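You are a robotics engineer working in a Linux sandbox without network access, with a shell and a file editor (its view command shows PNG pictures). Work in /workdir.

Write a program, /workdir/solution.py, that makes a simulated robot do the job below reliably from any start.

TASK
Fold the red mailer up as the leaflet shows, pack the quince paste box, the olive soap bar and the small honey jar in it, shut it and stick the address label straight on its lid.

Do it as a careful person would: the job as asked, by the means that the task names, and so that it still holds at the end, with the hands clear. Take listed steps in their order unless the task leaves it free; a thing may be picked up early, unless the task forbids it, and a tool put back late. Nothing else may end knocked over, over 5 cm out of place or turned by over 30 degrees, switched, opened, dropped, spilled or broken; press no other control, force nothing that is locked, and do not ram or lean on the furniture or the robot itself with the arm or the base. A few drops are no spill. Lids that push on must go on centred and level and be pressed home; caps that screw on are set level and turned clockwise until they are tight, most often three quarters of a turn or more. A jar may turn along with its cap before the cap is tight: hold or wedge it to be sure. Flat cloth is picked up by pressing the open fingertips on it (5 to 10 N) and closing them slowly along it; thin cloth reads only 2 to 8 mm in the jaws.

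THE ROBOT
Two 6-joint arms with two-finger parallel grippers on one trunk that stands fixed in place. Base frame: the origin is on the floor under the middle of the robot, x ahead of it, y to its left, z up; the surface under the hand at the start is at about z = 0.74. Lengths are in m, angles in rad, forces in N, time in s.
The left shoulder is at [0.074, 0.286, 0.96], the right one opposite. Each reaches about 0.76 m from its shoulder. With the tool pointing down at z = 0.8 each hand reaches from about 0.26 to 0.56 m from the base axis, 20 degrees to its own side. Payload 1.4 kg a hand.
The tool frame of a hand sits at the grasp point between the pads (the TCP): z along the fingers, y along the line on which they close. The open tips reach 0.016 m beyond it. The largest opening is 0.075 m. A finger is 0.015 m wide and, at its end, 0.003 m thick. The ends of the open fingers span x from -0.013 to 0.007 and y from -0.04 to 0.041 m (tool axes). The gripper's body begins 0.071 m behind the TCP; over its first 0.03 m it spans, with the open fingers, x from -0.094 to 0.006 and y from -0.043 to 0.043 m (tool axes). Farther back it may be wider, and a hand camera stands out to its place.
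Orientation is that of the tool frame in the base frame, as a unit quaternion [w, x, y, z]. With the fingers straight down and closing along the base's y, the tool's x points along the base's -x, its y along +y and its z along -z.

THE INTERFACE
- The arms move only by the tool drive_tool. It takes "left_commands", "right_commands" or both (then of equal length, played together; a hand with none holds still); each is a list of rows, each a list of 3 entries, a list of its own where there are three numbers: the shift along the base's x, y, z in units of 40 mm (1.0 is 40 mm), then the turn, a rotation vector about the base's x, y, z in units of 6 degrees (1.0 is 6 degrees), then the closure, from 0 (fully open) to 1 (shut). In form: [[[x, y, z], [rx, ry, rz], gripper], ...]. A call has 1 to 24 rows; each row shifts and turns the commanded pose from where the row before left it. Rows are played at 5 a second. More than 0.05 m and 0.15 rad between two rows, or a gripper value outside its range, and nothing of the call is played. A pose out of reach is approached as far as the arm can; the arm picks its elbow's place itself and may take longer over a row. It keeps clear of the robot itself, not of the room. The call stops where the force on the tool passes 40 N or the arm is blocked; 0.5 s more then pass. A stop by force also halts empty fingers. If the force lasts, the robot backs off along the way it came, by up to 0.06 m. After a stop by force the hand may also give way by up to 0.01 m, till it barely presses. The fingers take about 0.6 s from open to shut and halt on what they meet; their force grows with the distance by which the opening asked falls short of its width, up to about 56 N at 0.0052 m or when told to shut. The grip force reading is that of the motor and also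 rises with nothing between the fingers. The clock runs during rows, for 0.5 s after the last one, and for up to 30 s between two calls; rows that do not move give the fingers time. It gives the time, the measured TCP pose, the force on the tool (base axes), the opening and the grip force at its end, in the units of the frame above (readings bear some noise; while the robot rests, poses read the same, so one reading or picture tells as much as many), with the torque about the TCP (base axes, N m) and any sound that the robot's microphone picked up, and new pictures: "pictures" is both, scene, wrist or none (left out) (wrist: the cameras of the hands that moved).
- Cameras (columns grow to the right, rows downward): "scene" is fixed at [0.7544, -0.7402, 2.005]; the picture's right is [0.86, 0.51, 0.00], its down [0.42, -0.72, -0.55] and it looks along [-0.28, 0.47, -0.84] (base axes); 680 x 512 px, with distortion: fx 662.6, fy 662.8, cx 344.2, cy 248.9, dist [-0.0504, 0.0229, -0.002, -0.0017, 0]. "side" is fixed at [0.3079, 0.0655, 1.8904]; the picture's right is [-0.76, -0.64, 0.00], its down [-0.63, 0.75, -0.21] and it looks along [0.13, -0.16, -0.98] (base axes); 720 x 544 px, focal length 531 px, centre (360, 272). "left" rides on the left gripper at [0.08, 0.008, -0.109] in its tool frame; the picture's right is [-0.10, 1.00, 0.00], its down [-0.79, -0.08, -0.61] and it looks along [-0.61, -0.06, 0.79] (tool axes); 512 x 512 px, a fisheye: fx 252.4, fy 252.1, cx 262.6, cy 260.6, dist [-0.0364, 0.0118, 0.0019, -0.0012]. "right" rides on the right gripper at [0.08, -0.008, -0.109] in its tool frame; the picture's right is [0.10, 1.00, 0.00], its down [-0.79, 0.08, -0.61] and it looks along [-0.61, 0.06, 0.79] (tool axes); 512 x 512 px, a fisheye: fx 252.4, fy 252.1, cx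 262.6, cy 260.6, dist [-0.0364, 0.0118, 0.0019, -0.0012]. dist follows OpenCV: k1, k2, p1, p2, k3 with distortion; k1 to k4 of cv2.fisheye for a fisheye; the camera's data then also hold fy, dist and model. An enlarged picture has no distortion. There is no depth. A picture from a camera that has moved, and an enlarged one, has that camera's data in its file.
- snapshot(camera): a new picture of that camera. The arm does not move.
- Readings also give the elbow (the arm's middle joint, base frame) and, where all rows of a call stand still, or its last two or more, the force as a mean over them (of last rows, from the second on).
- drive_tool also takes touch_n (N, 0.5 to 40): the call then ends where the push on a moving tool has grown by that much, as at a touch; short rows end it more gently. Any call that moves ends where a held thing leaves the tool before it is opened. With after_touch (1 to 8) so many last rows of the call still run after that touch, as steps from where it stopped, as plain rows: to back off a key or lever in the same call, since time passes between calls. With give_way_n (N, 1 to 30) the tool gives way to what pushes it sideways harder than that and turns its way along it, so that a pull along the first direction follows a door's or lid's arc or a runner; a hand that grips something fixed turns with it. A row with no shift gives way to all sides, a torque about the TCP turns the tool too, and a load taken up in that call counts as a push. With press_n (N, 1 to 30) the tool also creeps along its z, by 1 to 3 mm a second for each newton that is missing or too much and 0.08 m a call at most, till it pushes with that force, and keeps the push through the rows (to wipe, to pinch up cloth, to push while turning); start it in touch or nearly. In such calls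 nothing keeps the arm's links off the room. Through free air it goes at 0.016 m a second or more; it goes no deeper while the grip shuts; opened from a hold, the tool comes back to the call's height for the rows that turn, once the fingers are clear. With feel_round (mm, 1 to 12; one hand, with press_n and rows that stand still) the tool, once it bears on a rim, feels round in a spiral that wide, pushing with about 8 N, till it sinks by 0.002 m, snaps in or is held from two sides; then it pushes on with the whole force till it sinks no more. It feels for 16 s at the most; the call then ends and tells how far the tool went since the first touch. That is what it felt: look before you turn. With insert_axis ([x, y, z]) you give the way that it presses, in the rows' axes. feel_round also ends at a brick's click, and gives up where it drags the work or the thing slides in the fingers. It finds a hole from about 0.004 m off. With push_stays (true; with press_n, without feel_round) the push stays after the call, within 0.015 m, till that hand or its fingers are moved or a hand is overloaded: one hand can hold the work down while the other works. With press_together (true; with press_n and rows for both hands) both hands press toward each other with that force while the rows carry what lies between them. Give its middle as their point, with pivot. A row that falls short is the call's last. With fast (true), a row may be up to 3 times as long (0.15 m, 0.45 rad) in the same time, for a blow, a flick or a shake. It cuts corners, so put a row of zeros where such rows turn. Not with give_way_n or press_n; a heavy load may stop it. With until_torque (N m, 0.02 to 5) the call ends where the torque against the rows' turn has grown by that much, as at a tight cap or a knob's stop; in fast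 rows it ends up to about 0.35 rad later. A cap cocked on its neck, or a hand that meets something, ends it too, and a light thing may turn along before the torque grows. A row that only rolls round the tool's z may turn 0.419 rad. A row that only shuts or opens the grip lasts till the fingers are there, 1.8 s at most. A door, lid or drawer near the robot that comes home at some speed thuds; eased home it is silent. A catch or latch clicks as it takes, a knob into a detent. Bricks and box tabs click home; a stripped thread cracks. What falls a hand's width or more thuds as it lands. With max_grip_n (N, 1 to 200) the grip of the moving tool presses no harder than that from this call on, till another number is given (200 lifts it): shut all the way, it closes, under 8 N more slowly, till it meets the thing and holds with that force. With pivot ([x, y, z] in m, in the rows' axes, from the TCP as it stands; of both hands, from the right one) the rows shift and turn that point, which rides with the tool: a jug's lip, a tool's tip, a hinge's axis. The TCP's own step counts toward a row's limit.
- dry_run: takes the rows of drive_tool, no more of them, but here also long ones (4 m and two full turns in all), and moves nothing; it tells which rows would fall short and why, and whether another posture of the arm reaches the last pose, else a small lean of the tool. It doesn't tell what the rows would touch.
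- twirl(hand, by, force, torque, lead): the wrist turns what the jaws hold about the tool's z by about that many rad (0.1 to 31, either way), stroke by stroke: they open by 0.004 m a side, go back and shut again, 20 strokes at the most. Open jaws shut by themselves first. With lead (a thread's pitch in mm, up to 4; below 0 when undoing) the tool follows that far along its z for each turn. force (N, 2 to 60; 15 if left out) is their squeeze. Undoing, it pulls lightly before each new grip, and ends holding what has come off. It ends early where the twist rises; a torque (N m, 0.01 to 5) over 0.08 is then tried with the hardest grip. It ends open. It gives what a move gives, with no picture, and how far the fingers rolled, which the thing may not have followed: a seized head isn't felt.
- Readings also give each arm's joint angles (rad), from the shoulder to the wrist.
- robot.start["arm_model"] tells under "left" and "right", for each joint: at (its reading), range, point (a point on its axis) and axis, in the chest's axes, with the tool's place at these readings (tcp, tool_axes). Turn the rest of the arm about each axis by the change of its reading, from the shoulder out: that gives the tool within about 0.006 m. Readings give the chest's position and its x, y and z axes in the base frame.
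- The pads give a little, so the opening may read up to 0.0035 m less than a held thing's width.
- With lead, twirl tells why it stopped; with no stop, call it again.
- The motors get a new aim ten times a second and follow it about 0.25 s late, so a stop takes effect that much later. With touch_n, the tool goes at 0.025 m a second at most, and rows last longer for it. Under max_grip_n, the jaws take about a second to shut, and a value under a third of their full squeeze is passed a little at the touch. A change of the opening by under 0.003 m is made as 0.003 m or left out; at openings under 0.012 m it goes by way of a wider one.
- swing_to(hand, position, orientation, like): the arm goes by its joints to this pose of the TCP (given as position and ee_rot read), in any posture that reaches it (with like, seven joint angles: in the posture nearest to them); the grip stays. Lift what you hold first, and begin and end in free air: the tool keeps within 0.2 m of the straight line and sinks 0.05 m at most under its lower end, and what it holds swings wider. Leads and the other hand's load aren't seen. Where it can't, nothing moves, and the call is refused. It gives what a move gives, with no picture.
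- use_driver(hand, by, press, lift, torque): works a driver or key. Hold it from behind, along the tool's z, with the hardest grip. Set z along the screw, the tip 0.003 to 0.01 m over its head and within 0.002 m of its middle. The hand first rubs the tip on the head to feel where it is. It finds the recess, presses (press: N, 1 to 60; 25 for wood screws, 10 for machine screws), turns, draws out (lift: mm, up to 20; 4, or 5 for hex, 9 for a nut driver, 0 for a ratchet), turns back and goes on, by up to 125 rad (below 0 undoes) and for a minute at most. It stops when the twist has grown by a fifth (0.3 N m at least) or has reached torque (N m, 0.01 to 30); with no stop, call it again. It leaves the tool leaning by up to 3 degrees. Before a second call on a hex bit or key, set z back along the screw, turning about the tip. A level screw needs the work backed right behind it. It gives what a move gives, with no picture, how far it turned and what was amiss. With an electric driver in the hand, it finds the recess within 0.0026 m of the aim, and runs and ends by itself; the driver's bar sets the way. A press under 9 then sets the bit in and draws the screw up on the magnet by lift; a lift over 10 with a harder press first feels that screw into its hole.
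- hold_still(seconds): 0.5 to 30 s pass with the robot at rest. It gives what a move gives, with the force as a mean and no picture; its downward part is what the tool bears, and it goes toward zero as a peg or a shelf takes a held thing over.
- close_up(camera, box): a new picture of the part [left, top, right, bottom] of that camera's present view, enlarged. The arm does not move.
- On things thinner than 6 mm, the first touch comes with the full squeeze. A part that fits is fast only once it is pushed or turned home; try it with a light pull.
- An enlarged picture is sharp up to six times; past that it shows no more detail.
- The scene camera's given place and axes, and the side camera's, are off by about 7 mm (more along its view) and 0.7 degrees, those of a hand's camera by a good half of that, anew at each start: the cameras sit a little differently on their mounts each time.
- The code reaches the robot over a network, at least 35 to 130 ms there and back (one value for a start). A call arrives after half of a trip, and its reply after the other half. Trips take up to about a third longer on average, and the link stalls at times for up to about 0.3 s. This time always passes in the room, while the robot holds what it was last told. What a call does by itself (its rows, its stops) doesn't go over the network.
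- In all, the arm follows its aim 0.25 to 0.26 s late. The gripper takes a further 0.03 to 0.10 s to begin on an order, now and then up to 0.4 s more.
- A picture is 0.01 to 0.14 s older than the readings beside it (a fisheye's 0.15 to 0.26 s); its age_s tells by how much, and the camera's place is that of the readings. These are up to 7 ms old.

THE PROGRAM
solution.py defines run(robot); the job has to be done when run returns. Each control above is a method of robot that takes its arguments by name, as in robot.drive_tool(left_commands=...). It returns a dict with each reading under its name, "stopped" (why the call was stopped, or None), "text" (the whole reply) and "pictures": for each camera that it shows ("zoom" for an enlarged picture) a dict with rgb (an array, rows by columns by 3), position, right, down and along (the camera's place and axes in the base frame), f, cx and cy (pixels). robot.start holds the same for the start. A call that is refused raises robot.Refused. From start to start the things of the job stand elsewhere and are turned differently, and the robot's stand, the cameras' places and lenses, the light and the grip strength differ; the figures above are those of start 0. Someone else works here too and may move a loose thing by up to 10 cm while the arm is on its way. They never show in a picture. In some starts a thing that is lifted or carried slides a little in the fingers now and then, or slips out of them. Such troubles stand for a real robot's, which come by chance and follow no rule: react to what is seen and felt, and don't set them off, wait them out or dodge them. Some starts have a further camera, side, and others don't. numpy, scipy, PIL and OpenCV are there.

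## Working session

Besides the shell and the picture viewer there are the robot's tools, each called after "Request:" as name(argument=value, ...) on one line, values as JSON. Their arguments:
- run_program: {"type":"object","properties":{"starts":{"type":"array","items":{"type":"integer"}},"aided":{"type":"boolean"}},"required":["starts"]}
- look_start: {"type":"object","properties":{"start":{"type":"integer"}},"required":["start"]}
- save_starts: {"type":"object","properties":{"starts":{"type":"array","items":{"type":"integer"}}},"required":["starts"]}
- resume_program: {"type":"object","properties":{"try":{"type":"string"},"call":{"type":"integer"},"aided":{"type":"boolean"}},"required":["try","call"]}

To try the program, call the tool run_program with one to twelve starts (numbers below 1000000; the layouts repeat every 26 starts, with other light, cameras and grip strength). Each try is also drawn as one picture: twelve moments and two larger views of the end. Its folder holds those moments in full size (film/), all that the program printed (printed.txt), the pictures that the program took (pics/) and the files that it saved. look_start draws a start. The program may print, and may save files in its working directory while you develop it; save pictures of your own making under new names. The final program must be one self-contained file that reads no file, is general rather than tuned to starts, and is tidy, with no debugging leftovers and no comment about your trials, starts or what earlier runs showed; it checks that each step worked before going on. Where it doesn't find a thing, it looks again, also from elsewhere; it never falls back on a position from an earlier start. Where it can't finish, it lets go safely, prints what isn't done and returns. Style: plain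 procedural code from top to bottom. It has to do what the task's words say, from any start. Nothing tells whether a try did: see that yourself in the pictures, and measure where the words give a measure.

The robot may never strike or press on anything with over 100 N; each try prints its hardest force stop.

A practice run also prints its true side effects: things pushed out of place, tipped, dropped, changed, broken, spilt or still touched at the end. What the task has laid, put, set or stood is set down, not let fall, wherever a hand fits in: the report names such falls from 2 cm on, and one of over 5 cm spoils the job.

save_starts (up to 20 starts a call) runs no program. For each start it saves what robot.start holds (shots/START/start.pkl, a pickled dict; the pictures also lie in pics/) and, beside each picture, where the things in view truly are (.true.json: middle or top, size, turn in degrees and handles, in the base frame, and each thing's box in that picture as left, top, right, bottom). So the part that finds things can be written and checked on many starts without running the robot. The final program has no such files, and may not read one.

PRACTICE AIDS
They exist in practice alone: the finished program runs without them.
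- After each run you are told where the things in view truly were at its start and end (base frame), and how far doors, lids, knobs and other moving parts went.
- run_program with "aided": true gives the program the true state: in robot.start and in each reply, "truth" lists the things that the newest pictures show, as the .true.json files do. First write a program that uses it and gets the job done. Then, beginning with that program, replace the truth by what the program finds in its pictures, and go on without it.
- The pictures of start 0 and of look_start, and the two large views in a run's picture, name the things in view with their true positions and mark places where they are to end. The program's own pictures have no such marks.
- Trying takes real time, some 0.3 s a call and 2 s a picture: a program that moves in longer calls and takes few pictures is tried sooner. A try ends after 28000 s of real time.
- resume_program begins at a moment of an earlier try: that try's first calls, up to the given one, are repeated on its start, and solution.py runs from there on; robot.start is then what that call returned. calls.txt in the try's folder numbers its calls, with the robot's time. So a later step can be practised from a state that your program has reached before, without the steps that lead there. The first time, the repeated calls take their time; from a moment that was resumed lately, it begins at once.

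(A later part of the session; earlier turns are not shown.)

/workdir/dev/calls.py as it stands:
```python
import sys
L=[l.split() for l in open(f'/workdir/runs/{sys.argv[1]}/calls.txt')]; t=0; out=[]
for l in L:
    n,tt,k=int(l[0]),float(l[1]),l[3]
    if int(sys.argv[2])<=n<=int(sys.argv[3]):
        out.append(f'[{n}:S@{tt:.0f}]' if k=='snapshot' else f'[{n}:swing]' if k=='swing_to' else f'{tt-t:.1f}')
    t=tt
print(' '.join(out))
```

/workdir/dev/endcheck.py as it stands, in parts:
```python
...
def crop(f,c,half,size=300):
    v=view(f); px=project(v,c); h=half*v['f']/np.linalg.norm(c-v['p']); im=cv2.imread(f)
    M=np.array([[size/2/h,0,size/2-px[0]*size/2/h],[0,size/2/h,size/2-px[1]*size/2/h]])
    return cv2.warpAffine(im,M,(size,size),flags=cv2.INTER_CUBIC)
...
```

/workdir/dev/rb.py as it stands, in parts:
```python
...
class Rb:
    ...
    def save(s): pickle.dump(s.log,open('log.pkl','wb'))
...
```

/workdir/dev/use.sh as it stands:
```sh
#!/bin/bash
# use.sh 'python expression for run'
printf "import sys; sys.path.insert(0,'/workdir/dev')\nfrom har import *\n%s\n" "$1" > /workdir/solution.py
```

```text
truly, parts that move: red mailer left lid wing turns from 90 (shut) to 0 (open) degrees: 0 at the start, -1.9 to 129.4 on the way, 73 at the end; red mailer left back ear turns from 90 (shut) to 0 (open) degrees: 0 at the start, -77.6 to 147.4 on the way, 89.5 at the end; red mailer left front ear turns from 90 (shut) to 0 (open) degrees: -0 at the start, -77 to 165.7 on the way, 89.5 at the end; red mailer left wall top turns from 90 (shut) to 0 (open) degrees: 0 at the start, 0 to 99.2 on the way, 94.2 at the end; red mailer left outer wall turns from 90 (shut) to 0 (open) degrees: 0 at the start, -0.1 to 90.4 on the way, 89.6 at the end; red mailer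 left inner wall turns from 90 (shut) to 0 (open) degrees: 0 at the start, 0 to 103.4 on the way, 85.1 at the end; red mailer lid turns from 90 (shut) to 0 (open) degrees: -0 at the start, -20.1 to 9.6 on the way, -4.9 at the end; red mailer back wall turns from 90 (shut) to 0 (open) degrees: -0 at the start, -0.1 to 160.9 on the way, 90.5 at the end
Stopped, as the mailer is not in the shape that it should have. Not done: shutting the lid, the label.

start 5249: the program ran to its end; ended at 1515 s after 882 calls; force stops 0; side effects: none; picture: runs/127_start5249/film.png
truly, at the start (base frame, m): red mailer middle [0.401, 0.036, 0.741], turned -56.0 degrees; quince paste box middle [0.555, 0.285, 0.749], turned -118.0 degrees; red mailer inside top [0.404, 0.038, 0.743], turned -56.0 degrees; olive soap bar middle [0.32, 0.361, 0.749], turned 98.0 degrees; small honey jar middle [0.374, -0.312, 0.759], turned -14.0 degrees; address label middle [0.452, -0.315, 0.815], turned -86.0 degrees; red mailer left wall top middle [0.309, 0.172, 0.741], turned to 0.0 degrees (shut 90.0, open 0.0); red mailer left inner wall middle [0.289, 0.201, 0.741], turned to 0.0 degrees (shut 90.0, open 0.0); red mailer left outer wall middle [0.328, 0.144, 0.741], turned to 0.0 degrees (shut 90.0, open 0.0); red mailer left front ear middle [0.257, 0.086, 0.741], turned to -0.0 degrees (shut 90.0, open 0.0); red mailer right front ear middle [0.394, -0.117, 0.741], turned to -0.0 degrees (shut 90.0, open 0.0); red mailer front wall middle [0.324, -0.016, 0.741], turned to 0.0 degrees (shut 90.0, open 0.0); red mailer left back ear middle [0.408, 0.189, 0.741], turned to 0.0 degrees (shut 90.0, open 0.0); red mailer right outer wall middle [0.474, -0.072, 0.741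], turned to 0.0 degrees (shut 90.0, open 0.0); red mailer right wall top middle [0.494, -0.1, 0.741], turned to 0.0 degrees (shut 90.0, open 0.0); red mailer back wall middle [0.478, 0.088, 0.741], turned to -0.0 degrees (shut 90.0, open 0.0)
truly, at the end (base frame, m): red mailer middle [0.436, 0.016, 0.741], turned -89.0 degrees; quince paste box middle [0.437, 0.066, 0.752], turned 178.0 degrees; red mailer inside top [0.44, 0.016, 0.743], turned -89.0 degrees; olive soap bar middle [0.42, -0.01, 0.752], turned -96.0 degrees; address label middle [0.44, 0.015, 0.804], turned -89.0 degrees; label feeder middle [0.492, -0.312, 0.777], turned -86.0 degrees; red mailer left wall top middle [0.435, 0.111, 0.804], turned to 94.4 degrees (shut 90.0, open 0.0); red mailer left front ear middle [0.4, 0.111, 0.772], turned to 89.7 degrees (shut 90.0, open 0.0); red mailer left outer wall middle [0.435, 0.115, 0.773], turned to 89.6 degrees (shut 90.0, open 0.0); red mailer left lid wing middle [0.435, 0.104, 0.779], turned to 89.0 degrees (shut 90.0, open 0.0); red mailer left inner wall middle [0.435, 0.108, 0.773], turned to 84.9 degrees (shut 90.0, open 0.0); red mailer right wall top middle [0.437, -0.079, 0.805], turned to 88.9 degrees (shut 90.0, open 0.0); red mailer right front ear middle [0.403, -0.079, 0.772], turned to 89.6 degrees (shut 90.0, open 0.0); red mailer right outer wall middle [0.437, -0.082, 0.773], turned to 89.6 degrees (shut 90.0, open 0.0); red mailer right inner wall middle [0.437, -0.075, 0.774], turned to 90.4 degrees (shut 90.0, open 0.0); red mailer right lid wing middle [0.438, -0.071, 0.779], turned to 89.0 degrees (shut 90.0, open 0.0)
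truly, parts that move: red mailer left wall top turns from 90 (shut) to 0 (open) degrees: 0 at the start, -1.4 to 99.1 on the way, 94.4 at the end; red mailer left inner wall turns from 90 (shut) to 0 (open) degrees: 0 at the start, 0 to 111.3 on the way, 84.9 at the end; red mailer left outer wall turns from 90 (shut) to 0 (open) degrees: 0 at the start, -0.1 to 90.4 on the way, 89.6 at the end; red mailer left front ear turns from 90 (shut) to 0 (open) degrees: -0 at the start, -74.9 to 166.4 on the way, 89.7 at the end; red mailer right front ear turns from 90 (shut) to 0 (open) degrees: -0 at the start, -71.4 to 163.3 on the way, 89.6 at the end; red mailer front wall turns from 90 (shut) to 0 (open) degrees: 0 at the start, 0 to 160 on the way, 89.4 at the end; red mailer left back ear turns from 90 (shut) to 0 (open) degrees: 0 at the start, -77.7 to 147.5 on the way, 89.6 at the end; red mailer right outer wall turns from 90 (shut) to 0 (open) degrees: 0 at the start, -0.1 to 90.4 on the way, 89.6 at the end
The mailer is folded, packed, shut and labelled.

start 5250: the program ran to its end; ended at 1901 s after 1083 calls; force stops 0; side effects: none; picture: runs/127_start5250/film.png
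truly, at the start (base frame, m): red mailer middle [0.421, 0.091, 0.741], turned -70.0 degrees; quince paste box middle [0.453, 0.431, 0.749], turned 54.0 degrees; red mailer inside top [0.424, 0.093, 0.743], turned -70.0 degrees; olive soap bar middle [0.572, 0.35, 0.749], turned 73.0 degrees; small honey jar middle [0.374, -0.203, 0.759], turned -132.0 degrees; address label middle [0.524, -0.286, 0.815], turned -74.0 degrees; red mailer right front ear middle [0.376, -0.055, 0.741], turned to -0.0 degrees (shut 90.0, open 0.0); red mailer front wall middle [0.333, 0.06, 0.741], turned to 0.0 degrees (shut 90.0, open 0.0); red mailer right outer wall middle [0.465, -0.031, 0.741], turned to 0.0 degrees (shut 90.0, open 0.0); red mailer right wall top middle [0.477, -0.064, 0.741], turned to 0.0 degrees (shut 90.0, open 0.0); red mailer right inner wall middle [0.488, -0.096, 0.741], turned to 0.0 degrees (shut 90.0, open 0.0); red mailer right back ear middle [0.549, 0.007, 0.741], turned to 0.0 degrees (shut 90.0, open 0.0); red mailer left front ear middle [0.293, 0.175, 0.741], turned to -0.0 degrees (shut 90.0, open 0.0); label feeder middle [0.563, -0.274, 0.777], turned -74.0 degrees; red mailer back wall middle [0.508, 0.123, 0.741], turned to -0.0 degrees (shut 90.0, open 0.0); red mailer left inner wall middle [0.353, 0.278, 0.741], turned to 0.0 degrees (shut 90.0, open 0.0)
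truly, at the end (base frame, m): red mailer middle [0.481, -0.022, 0.741], turned -97.0 degrees; quince paste box middle [0.478, 0.03, 0.752], turned -5.0 degrees; red mailer inside top [0.485, -0.023, 0.743], turned -97.0 degrees; olive soap bar middle [0.456, -0.046, 0.752], turned -92.0 degrees; small honey jar middle [0.507, -0.069, 0.762], turned -169.0 degrees; address label middle [0.524, -0.286, 0.815], turned -74.0 degrees; red mailer right lid wing middle [0.466, -0.108, 0.814], turned to 88.3 degrees (shut 90.0, open 0.0); red mailer right wall top middle [0.469, -0.116, 0.804], turned to 93.1 degrees (shut 90.0, open 0.0); red mailer right front ear middle [0.436, -0.112, 0.771], turned to 89.6 degrees (shut 90.0, open 0.0); red mailer right outer wall middle [0.469, -0.12, 0.773], turned to 89.6 degrees (shut 90.0, open 0.0); red mailer right inner wall middle [0.47, -0.113, 0.773], turned to 86.2 degrees (shut 90.0, open 0.0); label feeder middle [0.563, -0.274, 0.777], turned -74.0 degrees; red mailer right back ear middle [0.503, -0.121, 0.771], turned to 89.6 degrees (shut 90.0, open 0.0); red mailer left front ear middle [0.46, 0.077, 0.771], turned to 89.6 degrees (shut 90.0, open 0.0); red mailer left lid wing middle [0.488, 0.066, 0.814], turned to 88.3 degrees (shut 90.0, open 0.0); red mailer tuck flap middle [0.411, -0.013, 0.854], turned to 48.2 degrees (shut 90.0, open 0.0)
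truly, parts that move: red mailer right front ear turns from 90 (shut) to 0 (open) degrees: -0 at the start, -77.7 to 159.1 on the way, 89.6 at the end; red mailer front wall turns from 90 (shut) to 0 (open) degrees: 0 at the start, 0 to 160.9 on the way, 91 at the end; red mailer right outer wall turns from 90 (shut) to 0 (open) degrees: 0 at the start, -0.1 to 90.4 on the way, 89.6 at the end; red mailer right wall top turns from 90 (shut) to 0 (open) degrees: 0 at the start, -0.6 to 99.4 on the way, 93.1 at the end; red mailer right inner wall turns from 90 (shut) to 0 (open) degrees: 0 at the start, 0 to 102.9 on the way, 86.2 at the end; red mailer right back ear turns from 90 (shut) to 0 (open) degrees: 0 at the start, -78 to 153.6 on the way, 89.6 at the end; red mailer left front ear turns from 90 (shut) to 0 (open) degrees: -0 at the start, -77.7 to 164.6 on the way, 89.6 at the end; red mailer back wall turns from 90 (shut) to 0 (open) degrees: -0 at the start, -0.1 to 161 on the way, 91.2 at the end
Stopped, as the lid does not shut. Not done: shutting the lid, the label.

start 5253: the program ran to its end; ended at 2008 s after 1175 calls; force stops 0; side effects: none; picture: runs/127_start5253/film.png
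truly, at the start (base frame, m): red mailer middle [0.394, 0.096, 0.741], turned -92.0 degrees; quince paste box middle [0.406, 0.411, 0.749], turned -14.0 degrees; red mailer inside top [0.398, 0.096, 0.743], turned -92.0 degrees; olive soap bar middle [0.543, 0.502, 0.749], turned -22.0 degrees; small honey jar middle [0.51, -0.222, 0.759], turned 172.0 degrees; address label middle [0.674, -0.245, 0.815], turned -92.0 degrees; red mailer right front ear middle [0.299, -0.024, 0.741], turned to -0.0 degrees (shut 90.0, open 0.0); red mailer left front ear middle [0.306, 0.221, 0.741], turned to -0.0 degrees (shut 90.0, open 0.0); red mailer left wall top middle [0.399, 0.261, 0.741], turned to 0.0 degrees (shut 90.0, open 0.0); red mailer left outer wall middle [0.398, 0.226, 0.741], turned to 0.0 degrees (shut 90.0, open 0.0); red mailer left inner wall middle [0.4, 0.295, 0.741], turned to 0.0 degrees (shut 90.0, open 0.0); red mailer right outer wall middle [0.391, -0.034, 0.741], turned to 0.0 degrees (shut 90.0, open 0.0); red mailer right wall top middle [0.39, -0.069, 0.741], turned to 0.0 degrees (shut 90.0, open 0.0); red mailer front wall middle [0.302, 0.098, 0.741], turned to 0.0 degrees (shut 90.0, open 0.0); red mailer right inner wall middle [0.389, -0.103, 0.741], turned to 0.0 degrees (shut 90.0, open 0.0); red mailer left back ear middle [0.49, 0.215, 0.741], turned to 0.0 degrees (shut 90.0, open 0.0)
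truly, at the end (base frame, m): red mailer middle [0.469, -0.005, 0.741], turned -127.0 degrees; red mailer inside top [0.473, -0.007, 0.743], turned -127.0 degrees; olive soap bar middle [0.436, -0.02, 0.752], turned -122.0 degrees; small honey jar middle [0.47, -0.066, 0.762], turned 135.0 degrees; address label middle [0.674, -0.245, 0.815], turned -92.0 degrees; red mailer right wall top middle [0.412, -0.08, 0.804], turned to 92.1 degrees (shut 90.0, open 0.0); red mailer right lid wing middle [0.413, -0.072, 0.814], turned to 88.3 degrees (shut 90.0, open 0.0); red mailer tuck flap middle [0.413, 0.038, 0.854], turned to 47.5 degrees (shut 90.0, open 0.0); red mailer right back ear middle [0.438, -0.101, 0.771], turned to 89.6 degrees (shut 90.0, open 0.0); red mailer right outer wall middle [0.41, -0.083, 0.773], turned to 89.6 degrees (shut 90.0, open 0.0); red mailer right inner wall middle [0.414, -0.077, 0.773], turned to 87.2 degrees (shut 90.0, open 0.0); red mailer right front ear middle [0.385, -0.06, 0.771], turned to 89.6 degrees (shut 90.0, open 0.0); red mailer left front ear middle [0.5, 0.091, 0.771], turned to 89.6 degrees (shut 90.0, open 0.0); red mailer left lid wing middle [0.519, 0.068, 0.814], turned to 88.3 degrees (shut 90.0, open 0.0); red mailer front wall middle [0.421, 0.032, 0.773], turned to 91.0 degrees (shut 90.0, open 0.0); red mailer left wall top middle [0.527, 0.071, 0.804], turned to 94.1 degrees (shut 90.0, open 0.0)
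truly, parts that move: red mailer right front ear turns from 90 (shut) to 0 (open) degrees: -0 at the start, -72.6 to 156.6 on the way, 89.6 at the end; red mailer left front ear turns from 90 (shut) to 0 (open) degrees: -0 at the start, -77.1 to 166.6 on the way, 89.6 at the end; red mailer left wall top turns from 90 (shut) to 0 (open) degrees: 0 at the start, -0.5 to 99.1 on the way, 94.1 at the end; red mailer left outer wall turns from 90 (shut) to 0 (open) degrees: 0 at the start, -0.1 to 90.5 on the way, 89.6 at the end; red mailer left inner wall turns from 90 (shut) to 0 (open) degrees: 0 at the start, 0 to 111.9 on the way, 85.2 at the end; red mailer right outer wall turns from 90 (shut) to 0 (open) degrees: 0 at the start, -0.1 to 90.4 on the way, 89.6 at the end; red mailer right wall top turns from 90 (shut) to 0 (open) degrees: 0 at the start, 0 to 99.5 on the way, 92.1 at the end; red mailer front wall turns from 90 (shut) to 0 (open) degrees: 0 at the start, 0 to 160.7 on the way, 91 at the end
Stopped, as the lid does not shut. Not done: shutting the lid, the label.

start 5254: the program ran to its end; ended at 1830 s after 1074 calls; force stops 0; side effects: none; picture: runs/127_start5254/film.png
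truly, at the start (base frame, m): red mailer middle [0.468, -0.072, 0.741], turned 74.0 degrees; quince paste box middle [0.353, 0.354, 0.749], turned -93.0 degrees; red mailer inside top [0.464, -0.07, 0.743], turned 74.0 degrees; olive soap bar middle [0.607, 0.265, 0.749], turned -76.0 degrees; small honey jar middle [0.28, -0.373, 0.759], turned -166.0 degrees; address label middle [0.626, -0.261, 0.815], turned -108.0 degrees; red mailer left lid wing middle [0.259, -0.125, 0.741], turned to 0.0 degrees (shut 90.0, open 0.0); red mailer left back ear middle [0.345, -0.163, 0.741], turned to 0.0 degrees (shut 90.0, open 0.0); red mailer lid middle [0.291, -0.019, 0.741], turned to -0.0 degrees (shut 90.0, open 0.0); red mailer back wall middle [0.379, -0.045, 0.741], turned to -0.0 degrees (shut 90.0, open 0.0); red mailer left outer wall middle [0.431, -0.196, 0.741], turned to 0.0 degrees (shut 90.0, open 0.0); red mailer left wall top middle [0.421, -0.23, 0.741], turned to 0.0 degrees (shut 90.0, open 0.0); red mailer left inner wall middle [0.411, -0.263, 0.741], turned to 0.0 degrees (shut 90.0, open 0.0); red mailer tuck flap middle [0.207, 0.006, 0.741], turned to -0.0 degrees (shut 90.0, open 0.0); red mailer left front ear middle [0.521, -0.215, 0.741], turned to -0.0 degrees (shut 90.0, open 0.0); red mailer right lid wing middle [0.321, 0.087, 0.741], turned to 0.0 degrees (shut 90.0, open 0.0)
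truly, at the end (base frame, m): red mailer middle [0.498, -0.022, 0.741], turned -93.0 degrees; quince paste box middle [0.491, 0.026, 0.752], turned -1.0 degrees; red mailer inside top [0.502, -0.022, 0.743], turned -93.0 degrees; olive soap bar middle [0.468, -0.046, 0.752], turned -93.0 degrees; small honey jar middle [0.523, -0.071, 0.762], turned -89.0 degrees; address label middle [0.626, -0.261, 0.815], turned -108.0 degrees; red mailer right lid wing middle [0.489, -0.11, 0.814], turned to 88.3 degrees (shut 90.0, open 0.0); red mailer right wall top middle [0.493, -0.117, 0.804], turned to 94.2 degrees (shut 90.0, open 0.0); red mailer right front ear middle [0.46, -0.116, 0.771], turned to 89.6 degrees (shut 90.0, open 0.0); red mailer right outer wall middle [0.493, -0.121, 0.773], turned to 89.6 degrees (shut 90.0, open 0.0); red mailer right inner wall middle [0.493, -0.114, 0.773], turned to 85.1 degrees (shut 90.0, open 0.0); red mailer left front ear middle [0.469, 0.074, 0.771], turned to 89.6 degrees (shut 90.0, open 0.0); red mailer left lid wing middle [0.498, 0.066, 0.814], turned to 88.3 degrees (shut 90.0, open 0.0); red mailer left wall top middle [0.503, 0.073, 0.804], turned to 92.4 degrees (shut 90.0, open 0.0); red mailer tuck flap middle [0.427, -0.019, 0.854], turned to 47.9 degrees (shut 90.0, open 0.0); red mailer left outer wall middle [0.503, 0.076, 0.773], turned to 89.6 degrees (shut 90.0, open 0.0)
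truly, parts that move: red mailer left lid wing turns from 90 (shut) to 0 (open) degrees: 0 at the start, -1.1 to 129.6 on the way, 88.3 at the end; red mailer left back ear turns from 90 (shut) to 0 (open) degrees: 0 at the start, -77.8 to 150.9 on the way, 89.6 at the end; red mailer lid turns from 90 (shut) to 0 (open) degrees: -0 at the start, -20.3 to 87.3 on the way, 59.7 at the end; red mailer back wall turns from 90 (shut) to 0 (open) degrees: -0 at the start, -0.2 to 160.9 on the way, 91.2 at the end; red mailer left outer wall turns from 90 (shut) to 0 (open) degrees: 0 at the start, -0.1 to 90.4 on the way, 89.6 at the end; red mailer left wall top turns from 90 (shut) to 0 (open) degrees: 0 at the start, -0.4 to 99.5 on the way, 92.4 at the end; red mailer left inner wall turns from 90 (shut) to 0 (open) degrees: 0 at the start, 0 to 110.2 on the way, 86.9 at the end; red mailer tuck flap turns from 90 (shut) to 0 (open) degrees: -0 at the start, -0 to 107.2 on the way, 47.9 at the end
Stopped, as the lid does not shut. Not done: shutting the lid, the label.

start 5255: the program ran to its end; ended at 2021 s after 1100 calls; force stops 1, the hardest at 40 N; side effects: none; picture: runs/127_start5255/film.png
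truly, at the start (base frame, m): red mailer middle [0.332, 0.036, 0.741], turned -80.0 degrees; quince paste box middle [0.263, 0.446, 0.749], turned 131.0 degrees; red mailer inside top [0.336, 0.036, 0.743], turned -80.0 degrees; olive soap bar middle [0.359, 0.36, 0.749], turned -65.0 degrees; small honey jar middle [0.247, -0.275, 0.759], turned -104.0 degrees; address label middle [0.333, -0.383, 0.815], turned -110.0 degrees; red mailer right outer wall middle [0.353, -0.092, 0.741], turned to 0.0 degrees (shut 90.0, open 0.0); red mailer left inner wall middle [0.299, 0.232, 0.741], turned to 0.0 degrees (shut 90.0, open 0.0); red mailer right wall top middle [0.359, -0.127, 0.741], turned to 0.0 degrees (shut 90.0, open 0.0); red mailer left wall top middle [0.305, 0.198, 0.741], turned to 0.0 degrees (shut 90.0, open 0.0); red mailer right front ear middle [0.262, -0.1, 0.741], turned to -0.0 degrees (shut 90.0, open 0.0); red mailer left outer wall middle [0.31, 0.164, 0.741], turned to 0.0 degrees (shut 90.0, open 0.0); red mailer right inner wall middle [0.365, -0.161, 0.741], turned to 0.0 degrees (shut 90.0, open 0.0); red mailer left back ear middle [0.402, 0.172, 0.741], turned to 0.0 degrees (shut 90.0, open 0.0); red mailer right back ear middle [0.443, -0.07, 0.741], turned to 0.0 degrees (shut 90.0, open 0.0); red mailer left front ear middle [0.221, 0.141, 0.741], turned to -0.0 degrees (shut 90.0, open 0.0)
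truly, at the end (base frame, m): red mailer middle [0.506, -0.038, 0.741], turned -128.0 degrees; quince paste box middle [0.522, 0.007, 0.752], turned -28.0 degrees; red mailer inside top [0.509, -0.04, 0.743], turned -128.0 degrees; olive soap bar middle [0.466, -0.049, 0.752], turned 55.0 degrees; small honey jar middle [0.501, -0.094, 0.762], turned 155.0 degrees; address label middle [0.333, -0.383, 0.815], turned -110.0 degrees; label feeder middle [0.372, -0.396, 0.777], turned -110.0 degrees; red mailer right wall top middle [0.448, -0.113, 0.804], turned to 90.9 degrees (shut 90.0, open 0.0); red mailer right lid wing middle [0.449, -0.104, 0.814], turned to 88.3 degrees (shut 90.0, open 0.0); red mailer right outer wall middle [0.446, -0.115, 0.773], turned to 89.6 degrees (shut 90.0, open 0.0); red mailer right back ear middle [0.474, -0.133, 0.771], turned to 89.6 degrees (shut 90.0, open 0.0); red mailer right inner wall middle [0.45, -0.11, 0.773], turned to 88.4 degrees (shut 90.0, open 0.0); red mailer right front ear middle [0.421, -0.092, 0.771], turned to 89.6 degrees (shut 90.0, open 0.0); red mailer lid middle [0.512, -0.042, 0.834], turned to 59.6 degrees (shut 90.0, open 0.0); red mailer tuck flap middle [0.45, 0.006, 0.853], turned to 48.7 degrees (shut 90.0, open 0.0); red mailer back wall middle [0.554, -0.075, 0.773], turned to 91.2 degrees (shut 90.0, open 0.0)
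truly, parts that move: red mailer right outer wall turns from 90 (shut) to 0 (open) degrees: 0 at the start, -0.1 to 90.4 on the way, 89.6 at the end; red mailer left inner wall turns from 90 (shut) to 0 (open) degrees: 0 at the start, 0 to 112.1 on the way, 85.5 at the end; red mailer right wall top turns from 90 (shut) to 0 (open) degrees: 0 at the start, -0.9 to 99.1 on the way, 90.9 at the end; red mailer left wall top turns from 90 (shut) to 0 (open) degrees: 0 at the start, -1.3 to 99.3 on the way, 93.8 at the end; red mailer right front ear turns from 90 (shut) to 0 (open) degrees: -0 at the start, -75.9 to 165.9 on the way, 89.6 at the end; red mailer left outer wall turns from 90 (shut) to 0 (open) degrees: 0 at the start, 0 to 90.4 on the way, 89.6 at the end; red mailer right inner wall turns from 90 (shut) to 0 (open) degrees: 0 at the start, -0.1 to 102.7 on the way, 88.4 at the end; red mailer left back ear turns from 90 (shut) to 0 (open) degrees: 0 at the start, -77.7 to 148.6 on the way, 89.6 at the end
Stopped, as the lid does not shut. Not done: shutting the lid, the label.

start 5270: the program ran to its end; ended at 1515 s after 924 calls; force stops 0; side effects: none; picture: runs/127_start5270/film.png
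truly, at the start (base frame, m): red mailer middle [0.453, 0.078, 0.741], turned -123.0 degrees; quince paste box middle [0.529, 0.359, 0.749], turned 42.0 degrees; red mailer inside top [0.457, 0.076, 0.743], turned -123.0 degrees; olive soap bar middle [0.343, 0.304, 0.749], turned -103.0 degrees; small honey jar middle [0.343, -0.227, 0.759], turned -114.0 degrees; address label middle [0.64, -0.295, 0.815], turned -54.0 degrees; red mailer right inner wall middle [0.344, -0.089, 0.741], turned to 0.0 degrees (shut 90.0, open 0.0); red mailer right wall top middle [0.363, -0.06, 0.741], turned to 0.0 degrees (shut 90.0, open 0.0); red mailer front wall middle [0.376, 0.129, 0.741], turned to 0.0 degrees (shut 90.0, open 0.0); red mailer right outer wall middle [0.382, -0.031, 0.741], turned to 0.0 degrees (shut 90.0, open 0.0); red mailer left front ear middle [0.443, 0.231, 0.741], turned to -0.0 degrees (shut 90.0, open 0.0); red mailer right front ear middle [0.309, 0.026, 0.741], turned to -0.0 degrees (shut 90.0, open 0.0); red mailer right back ear middle [0.463, -0.075, 0.741], turned to 0.0 degrees (shut 90.0, open 0.0); red mailer left outer wall middle [0.524, 0.187, 0.741], turned to 0.0 degrees (shut 90.0, open 0.0); red mailer left wall top middle [0.543, 0.216, 0.741], turned to 0.0 degrees (shut 90.0, open 0.0); red mailer left inner wall middle [0.562, 0.245, 0.741], turned to 0.0 degrees (shut 90.0, open 0.0)
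truly, at the end (base frame, m): red mailer middle [0.44, 0.014, 0.741], turned -51.0 degrees; quince paste box middle [0.413, 0.051, 0.752], turned 39.0 degrees; red mailer inside top [0.444, 0.017, 0.743], turned -51.0 degrees; olive soap bar middle [0.442, -0.017, 0.752], turned -50.0 degrees; small honey jar middle [0.492, 0.001, 0.762], turned -91.0 degrees; address label middle [0.442, 0.012, 0.804], turned -50.0 degrees; red mailer left wall top middle [0.38, 0.088, 0.804], turned to 94.2 degrees (shut 90.0, open 0.0); red mailer left back ear middle [0.406, 0.109, 0.771], turned to 89.6 degrees (shut 90.0, open 0.0); red mailer left outer wall middle [0.378, 0.09, 0.773], turned to 89.6 degrees (shut 90.0, open 0.0); red mailer left lid wing middle [0.386, 0.082, 0.779], turned to 89.0 degrees (shut 90.0, open 0.0); red mailer left inner wall middle [0.383, 0.085, 0.773], turned to 85.1 degrees (shut 90.0, open 0.0); red mailer left front ear middle [0.354, 0.066, 0.772], turned to 89.7 degrees (shut 90.0, open 0.0); red mailer right front ear middle [0.474, -0.082, 0.772], turned to 89.5 degrees (shut 90.0, open 0.0); red mailer right wall top middle [0.5, -0.06, 0.804], turned to 94.1 degrees (shut 90.0, open 0.0); red mailer front wall middle [0.392, -0.025, 0.773], turned to 89.4 degrees (shut 90.0, open 0.0); red mailer tuck flap middle [0.395, -0.023, 0.772], turned to 88.3 degrees (shut 90.0, open 0.0)
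truly, parts that move: red mailer right inner wall turns from 90 (shut) to 0 (open) degrees: 0 at the start, 0 to 99.6 on the way, 85.3 at the end; red mailer right wall top turns from 90 (shut) to 0 (open) degrees: 0 at the start, -0.5 to 99.5 on the way, 94.1 at the end; red mailer front wall turns from 90 (shut) to 0 (open) degrees: 0 at the start, 0 to 159.9 on the way, 89.4 at the end; red mailer right outer wall turns from 90 (shut) to 0 (open) degrees: 0 at the start, -0.1 to 90.4 on the way, 89.6 at the end; red mailer left front ear turns from 90 (shut) to 0 (open) degrees: -0 at the start, -74.6 to 169.5 on the way, 89.7 at the end; red mailer right front ear turns from 90 (shut) to 0 (open) degrees: -0 at the start, -69.2 to 157.8 on the way, 89.5 at the end; red mailer right back ear turns from 90 (shut) to 0 (open) degrees: 0 at the start, -78.3 to 156.5 on the way, 89.6 at the end; red mailer left outer wall turns from 90 (shut) to 0 (open) degrees: 0 at the start, -0.2 to 90.5 on the way, 89.6 at the end
The mailer is folded, packed, shut and labelled.
```

```bash
cd /workdir; cp dev/prog_120.py dev/prog_good.py; dev/use.sh "from p5229 import *
P.persist=lambda what,done,step,*a,**k: done() or step(*a)
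run=adopt('121_start5229/ck_packed',again(0,0.002))"
```

```text
(no output)
```

Request:
resume_program(try="120_start5229", call=821, aided=true)

```text
start 5229: the program ran to its end; ended at 1396 s after 37 calls; force stops 0; side effects: none; picture: runs/128_start5229/film.png
truly, at the start (base frame, m): red mailer middle [0.332, 0.036, 0.741], turned -80.0 degrees; quince paste box middle [0.263, 0.446, 0.749], turned 131.0 degrees; red mailer inside top [0.336, 0.036, 0.743], turned -80.0 degrees; olive soap bar middle [0.359, 0.36, 0.749], turned -65.0 degrees; small honey jar middle [0.247, -0.275, 0.759], turned -104.0 degrees; address label middle [0.333, -0.383, 0.815], turned -110.0 degrees; red mailer right outer wall middle [0.353, -0.092, 0.741], turned to 0.0 degrees (shut 90.0, open 0.0); red mailer right wall top middle [0.359, -0.127, 0.741], turned to 0.0 degrees (shut 90.0, open 0.0); red mailer left back ear middle [0.402, 0.172, 0.741], turned to 0.0 degrees (shut 90.0, open 0.0); red mailer left outer wall middle [0.31, 0.164, 0.741], turned to 0.0 degrees (shut 90.0, open 0.0); red mailer right front ear middle [0.262, -0.1, 0.741], turned to -0.0 degrees (shut 90.0, open 0.0); red mailer left wall top middle [0.305, 0.198, 0.741], turned to 0.0 degrees (shut 90.0, open 0.0); red mailer right inner wall middle [0.365, -0.161, 0.741], turned to 0.0 degrees (shut 90.0, open 0.0); red mailer left inner wall middle [0.299, 0.232, 0.741], turned to 0.0 degrees (shut 90.0, open 0.0); red mailer right back ear middle [0.443, -0.07, 0.741], turned to 0.0 degrees (shut 90.0, open 0.0); red mailer left front ear middle [0.221, 0.141, 0.741], turned to -0.0 degrees (shut 90.0, open 0.0)
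truly, at the end (base frame, m): red mailer middle [0.389, 0.018, 0.741], turned -90.0 degrees; address label middle [0.333, -0.383, 0.815], turned -110.0 degrees; label feeder middle [0.372, -0.396, 0.777], turned -110.0 degrees; red mailer left wall top middle [0.39, 0.113, 0.804], turned to 94.7 degrees (shut 90.0, open 0.0); red mailer left outer wall middle [0.39, 0.116, 0.773], turned to 89.6 degrees (shut 90.0, open 0.0); red mailer left lid wing middle [0.39, 0.105, 0.779], turned to 89.0 degrees (shut 90.0, open 0.0); red mailer left inner wall middle [0.39, 0.109, 0.773], turned to 84.6 degrees (shut 90.0, open 0.0); red mailer right wall top middle [0.389, -0.077, 0.804], turned to 93.7 degrees (shut 90.0, open 0.0); red mailer right outer wall middle [0.389, -0.081, 0.773], turned to 89.6 degrees (shut 90.0, open 0.0); red mailer right inner wall middle [0.389, -0.074, 0.773], turned to 85.7 degrees (shut 90.0, open 0.0); red mailer right lid wing middle [0.389, -0.07, 0.779], turned to 89.0 degrees (shut 90.0, open 0.0); red mailer lid middle [0.39, 0.018, 0.802], turned to 91.3 degrees (shut 90.0, open 0.0); red mailer front wall middle [0.327, 0.018, 0.773], turned to 89.3 degrees (shut 90.0, open 0.0); red mailer tuck flap middle [0.33, 0.018, 0.772], turned to 88.2 degrees (shut 90.0, open 0.0); red mailer back wall middle [0.45, 0.018, 0.773], turned to 90.9 degrees (shut 90.0, open 0.0)
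truly, parts that move: red mailer right outer wall turns from 90 (shut) to 0 (open) degrees: 0 at the start, 0 to 89.6 on the way, 89.6 at the end; red mailer right wall top turns from 90 (shut) to 0 (open) degrees: 0 at the start, 0 to 93.7 on the way, 93.7 at the end; red mailer left back ear turns from 90 (shut) to 0 (open) degrees: 0 at the start, 0 to 0 on the way, 0 at the end; red mailer left outer wall turns from 90 (shut) to 0 (open) degrees: 0 at the start, 0 to 89.6 on the way, 89.6 at the end; red mailer right front ear turns from 90 (shut) to 0 (open) degrees: -0 at the start, -0 to -0 on the way, -0 at the end; red mailer left wall top turns from 90 (shut) to 0 (open) degrees: 0 at the start, 0 to 94.8 on the way, 94.7 at the end; red mailer right inner wall turns from 90 (shut) to 0 (open) degrees: 0 at the start, 0 to 85.7 on the way, 85.7 at the end; red mailer left inner wall turns from 90 (shut) to 0 (open) degrees: 0 at the start, 0 to 84.6 on the way, 84.6 at the end
[389 18 -90] F=89 LO=90 LT=95 LI=85 RO=90 RT=94 RI=86 lid=91 lw=89 rw=89
```

```bash
cd /workdir; cp dev/prog_120.py solution.py; R=$(ls runs | tail -1); cut -c1-200 runs/$R/out.txt; python3 dev/lg.py $R 12 30 lid,tk,box,F
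```

```text
9  n507 0.87 e(1 -1 0.3)  [387 18 -90] LO=90 LT=95 LI=84 RO=90 RT=94 RI=86 lid=36 lw=86 rw=86 tk=61
F=88 B=94 lf=90 rf=89 lb=86 rb=86 LO=91 LT=92 LI=88 RO=90 RT=92 RI=88 lid=34 lw=86 rw=85 tk=62
36 lower_lid/shut_lid n604 0.83 e(0 -0 0.2) lid-10 rw-4 [389 18 -90] F=89 lid=91 lw=89 rw=89
== ck z call 37 t=1395.6 real=67
12 shut_lid r(3 74 59)e(0 -1 -0)w0 F=90 lid=36 tk=61 box=386 18 -90
13 shut_lid 
14 shut_lid 
15 shut_lid l(2 -18 169)e(0 -0 3)w48 r(2 71 58)e(-1 -3 -2)w0 lid=38 tk=70
16 shut_lid l(1 -29 154)e(0 1 0)w48 lid=46 tk=72
17 shut_lid l(1 -35 145)e(-0 4 3)w45 r(1 67 57)e(-2 -6 -2)w0 lid=50 tk=73 box=387 18 -90
18 shut_lid l(0 -39 131)e(-1 4 4)w45 lid=56 tk=80
19 shut_lid l(-1 -37 120)e(-2 3 2)w41 lid=59 tk=93
20 shut_lid l(-1 -38 112)e(-3 -0 0)w38 lid=62 tk=98
21 shut_lid r(0 66 57)e(-3 -6 -2)w0 tk=100 box=388 18 -90
22 shut_lid l(1 -38 104)e(-2 1 8)w36 tk=104 box=389 17 -90
23 shut_lid l(2 -38 86)e(-0 4 7)w36 r(0 68 58)e(-2 -2 -1)w0 F=91 lid=72 tk=111 box=390 17 -90
24 shut_lid l(3 -39 79)e(2 4 7)w36 lid=78 tk=108
25 shut_lid l(0 -53 91)e(1 1 -1)w52 r(4 83 59)e(1 -0 0)w0 F=90 lid=75 tk=101
26 shut_lid l(0 -61 78)e(-0 1 -3)w61 r(2 93 97)e(-1 -1 -1)w0 lid=84 tk=95
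27 shut_lid l(-4 -69 64)e(-5 -3 -4)w70 F=89 lid=91 tk=88 box=389 18 -90
28 shut_lid r(4 94 99)e(-1 -0 1)w0 
29 shut_lid l(3 -61 141)e(2 5 2)w70 r(95 100 136)e(1 -0 -2)w0 
30 stow 
```

```bash
cd /workdir; ls runs/127_start5246/pics | grep png | tail -16 | tr '\n' ' '; python3 dev/calls.py 127_start5246 640 767; python3 - <<'E'
import glob
from PIL import Image
fs=sorted(glob.glob('/workdir/runs/127_start5246/pics/*.png'))[-16:]
im=Image.new('RGB',(1440,1440))
for i,f in enumerate(fs): im.paste(Image.open(f).convert('RGB').crop((56,10,456,410)).resize((360,360),Image.LANCZOS),((i%4)*360,(i//4)*360))
im.save('/tmp/m.png')
E
```

```text
714_left.png 716_right.png 722_left.png 726_right.png 729_right.png 749_left.png 751_right.png 757_left.png 763_left.png 774_left.png 783_left.png 785_right.png 795_right.png 807_right.png 814_right.png 818_right.png 1.0 1.1 1.4 3.8 1.2 1.4 5.4 0.9 1.6 1.0 1.1 2.0 1.2 1.4 2.8 3.4 1.1 [657:S@1087] 1.3 [659:S@1089] 3.4 3.2 1.8 1.1 [664:S@1098] 3.8 2.5 1.1 [668:S@1106] 2.4 1.1 [671:S@1110] 1.2 1.0 1.0 1.0 1.5 3.4 1.3 1.9 [680:swing] [681:swing] 1.4 1.2 0.8 1.0 1.5 2.3 2.7 3.8 1.1 [691:S@1140] 1.1 [693:S@1141] 4.4 3.2 1.9 1.1 [698:S@1151] 3.6 2.7 2.8 3.0 1.1 [704:S@1165] 2.8 4.1 1.4 1.8 5.5 3.8 2.9 1.8 2.2 1.1 [715:S@1192] 2.8 2.2 [718:swing] [719:swing] 1.8 2.6 2.7 1.1 [724:S@1207] 1.1 [726:S@1208] 2.3 3.0 2.8 1.8 [731:swing] [732:swing] 2.2 1.1 [735:S@1223] 2.1 4.5 1.4 1.8 5.4 3.1 2.4 1.9 2.4 1.1 1.1 [747:S@1250] 1.2 [749:swing] [750:swing] 2.0 2.6 1.1 [754:S@1259] 2.7 2.7 1.0 [758:S@1266] 3.8 1.4 1.2 0.8 1.0 1.8 1.2 2.3 3.0
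```

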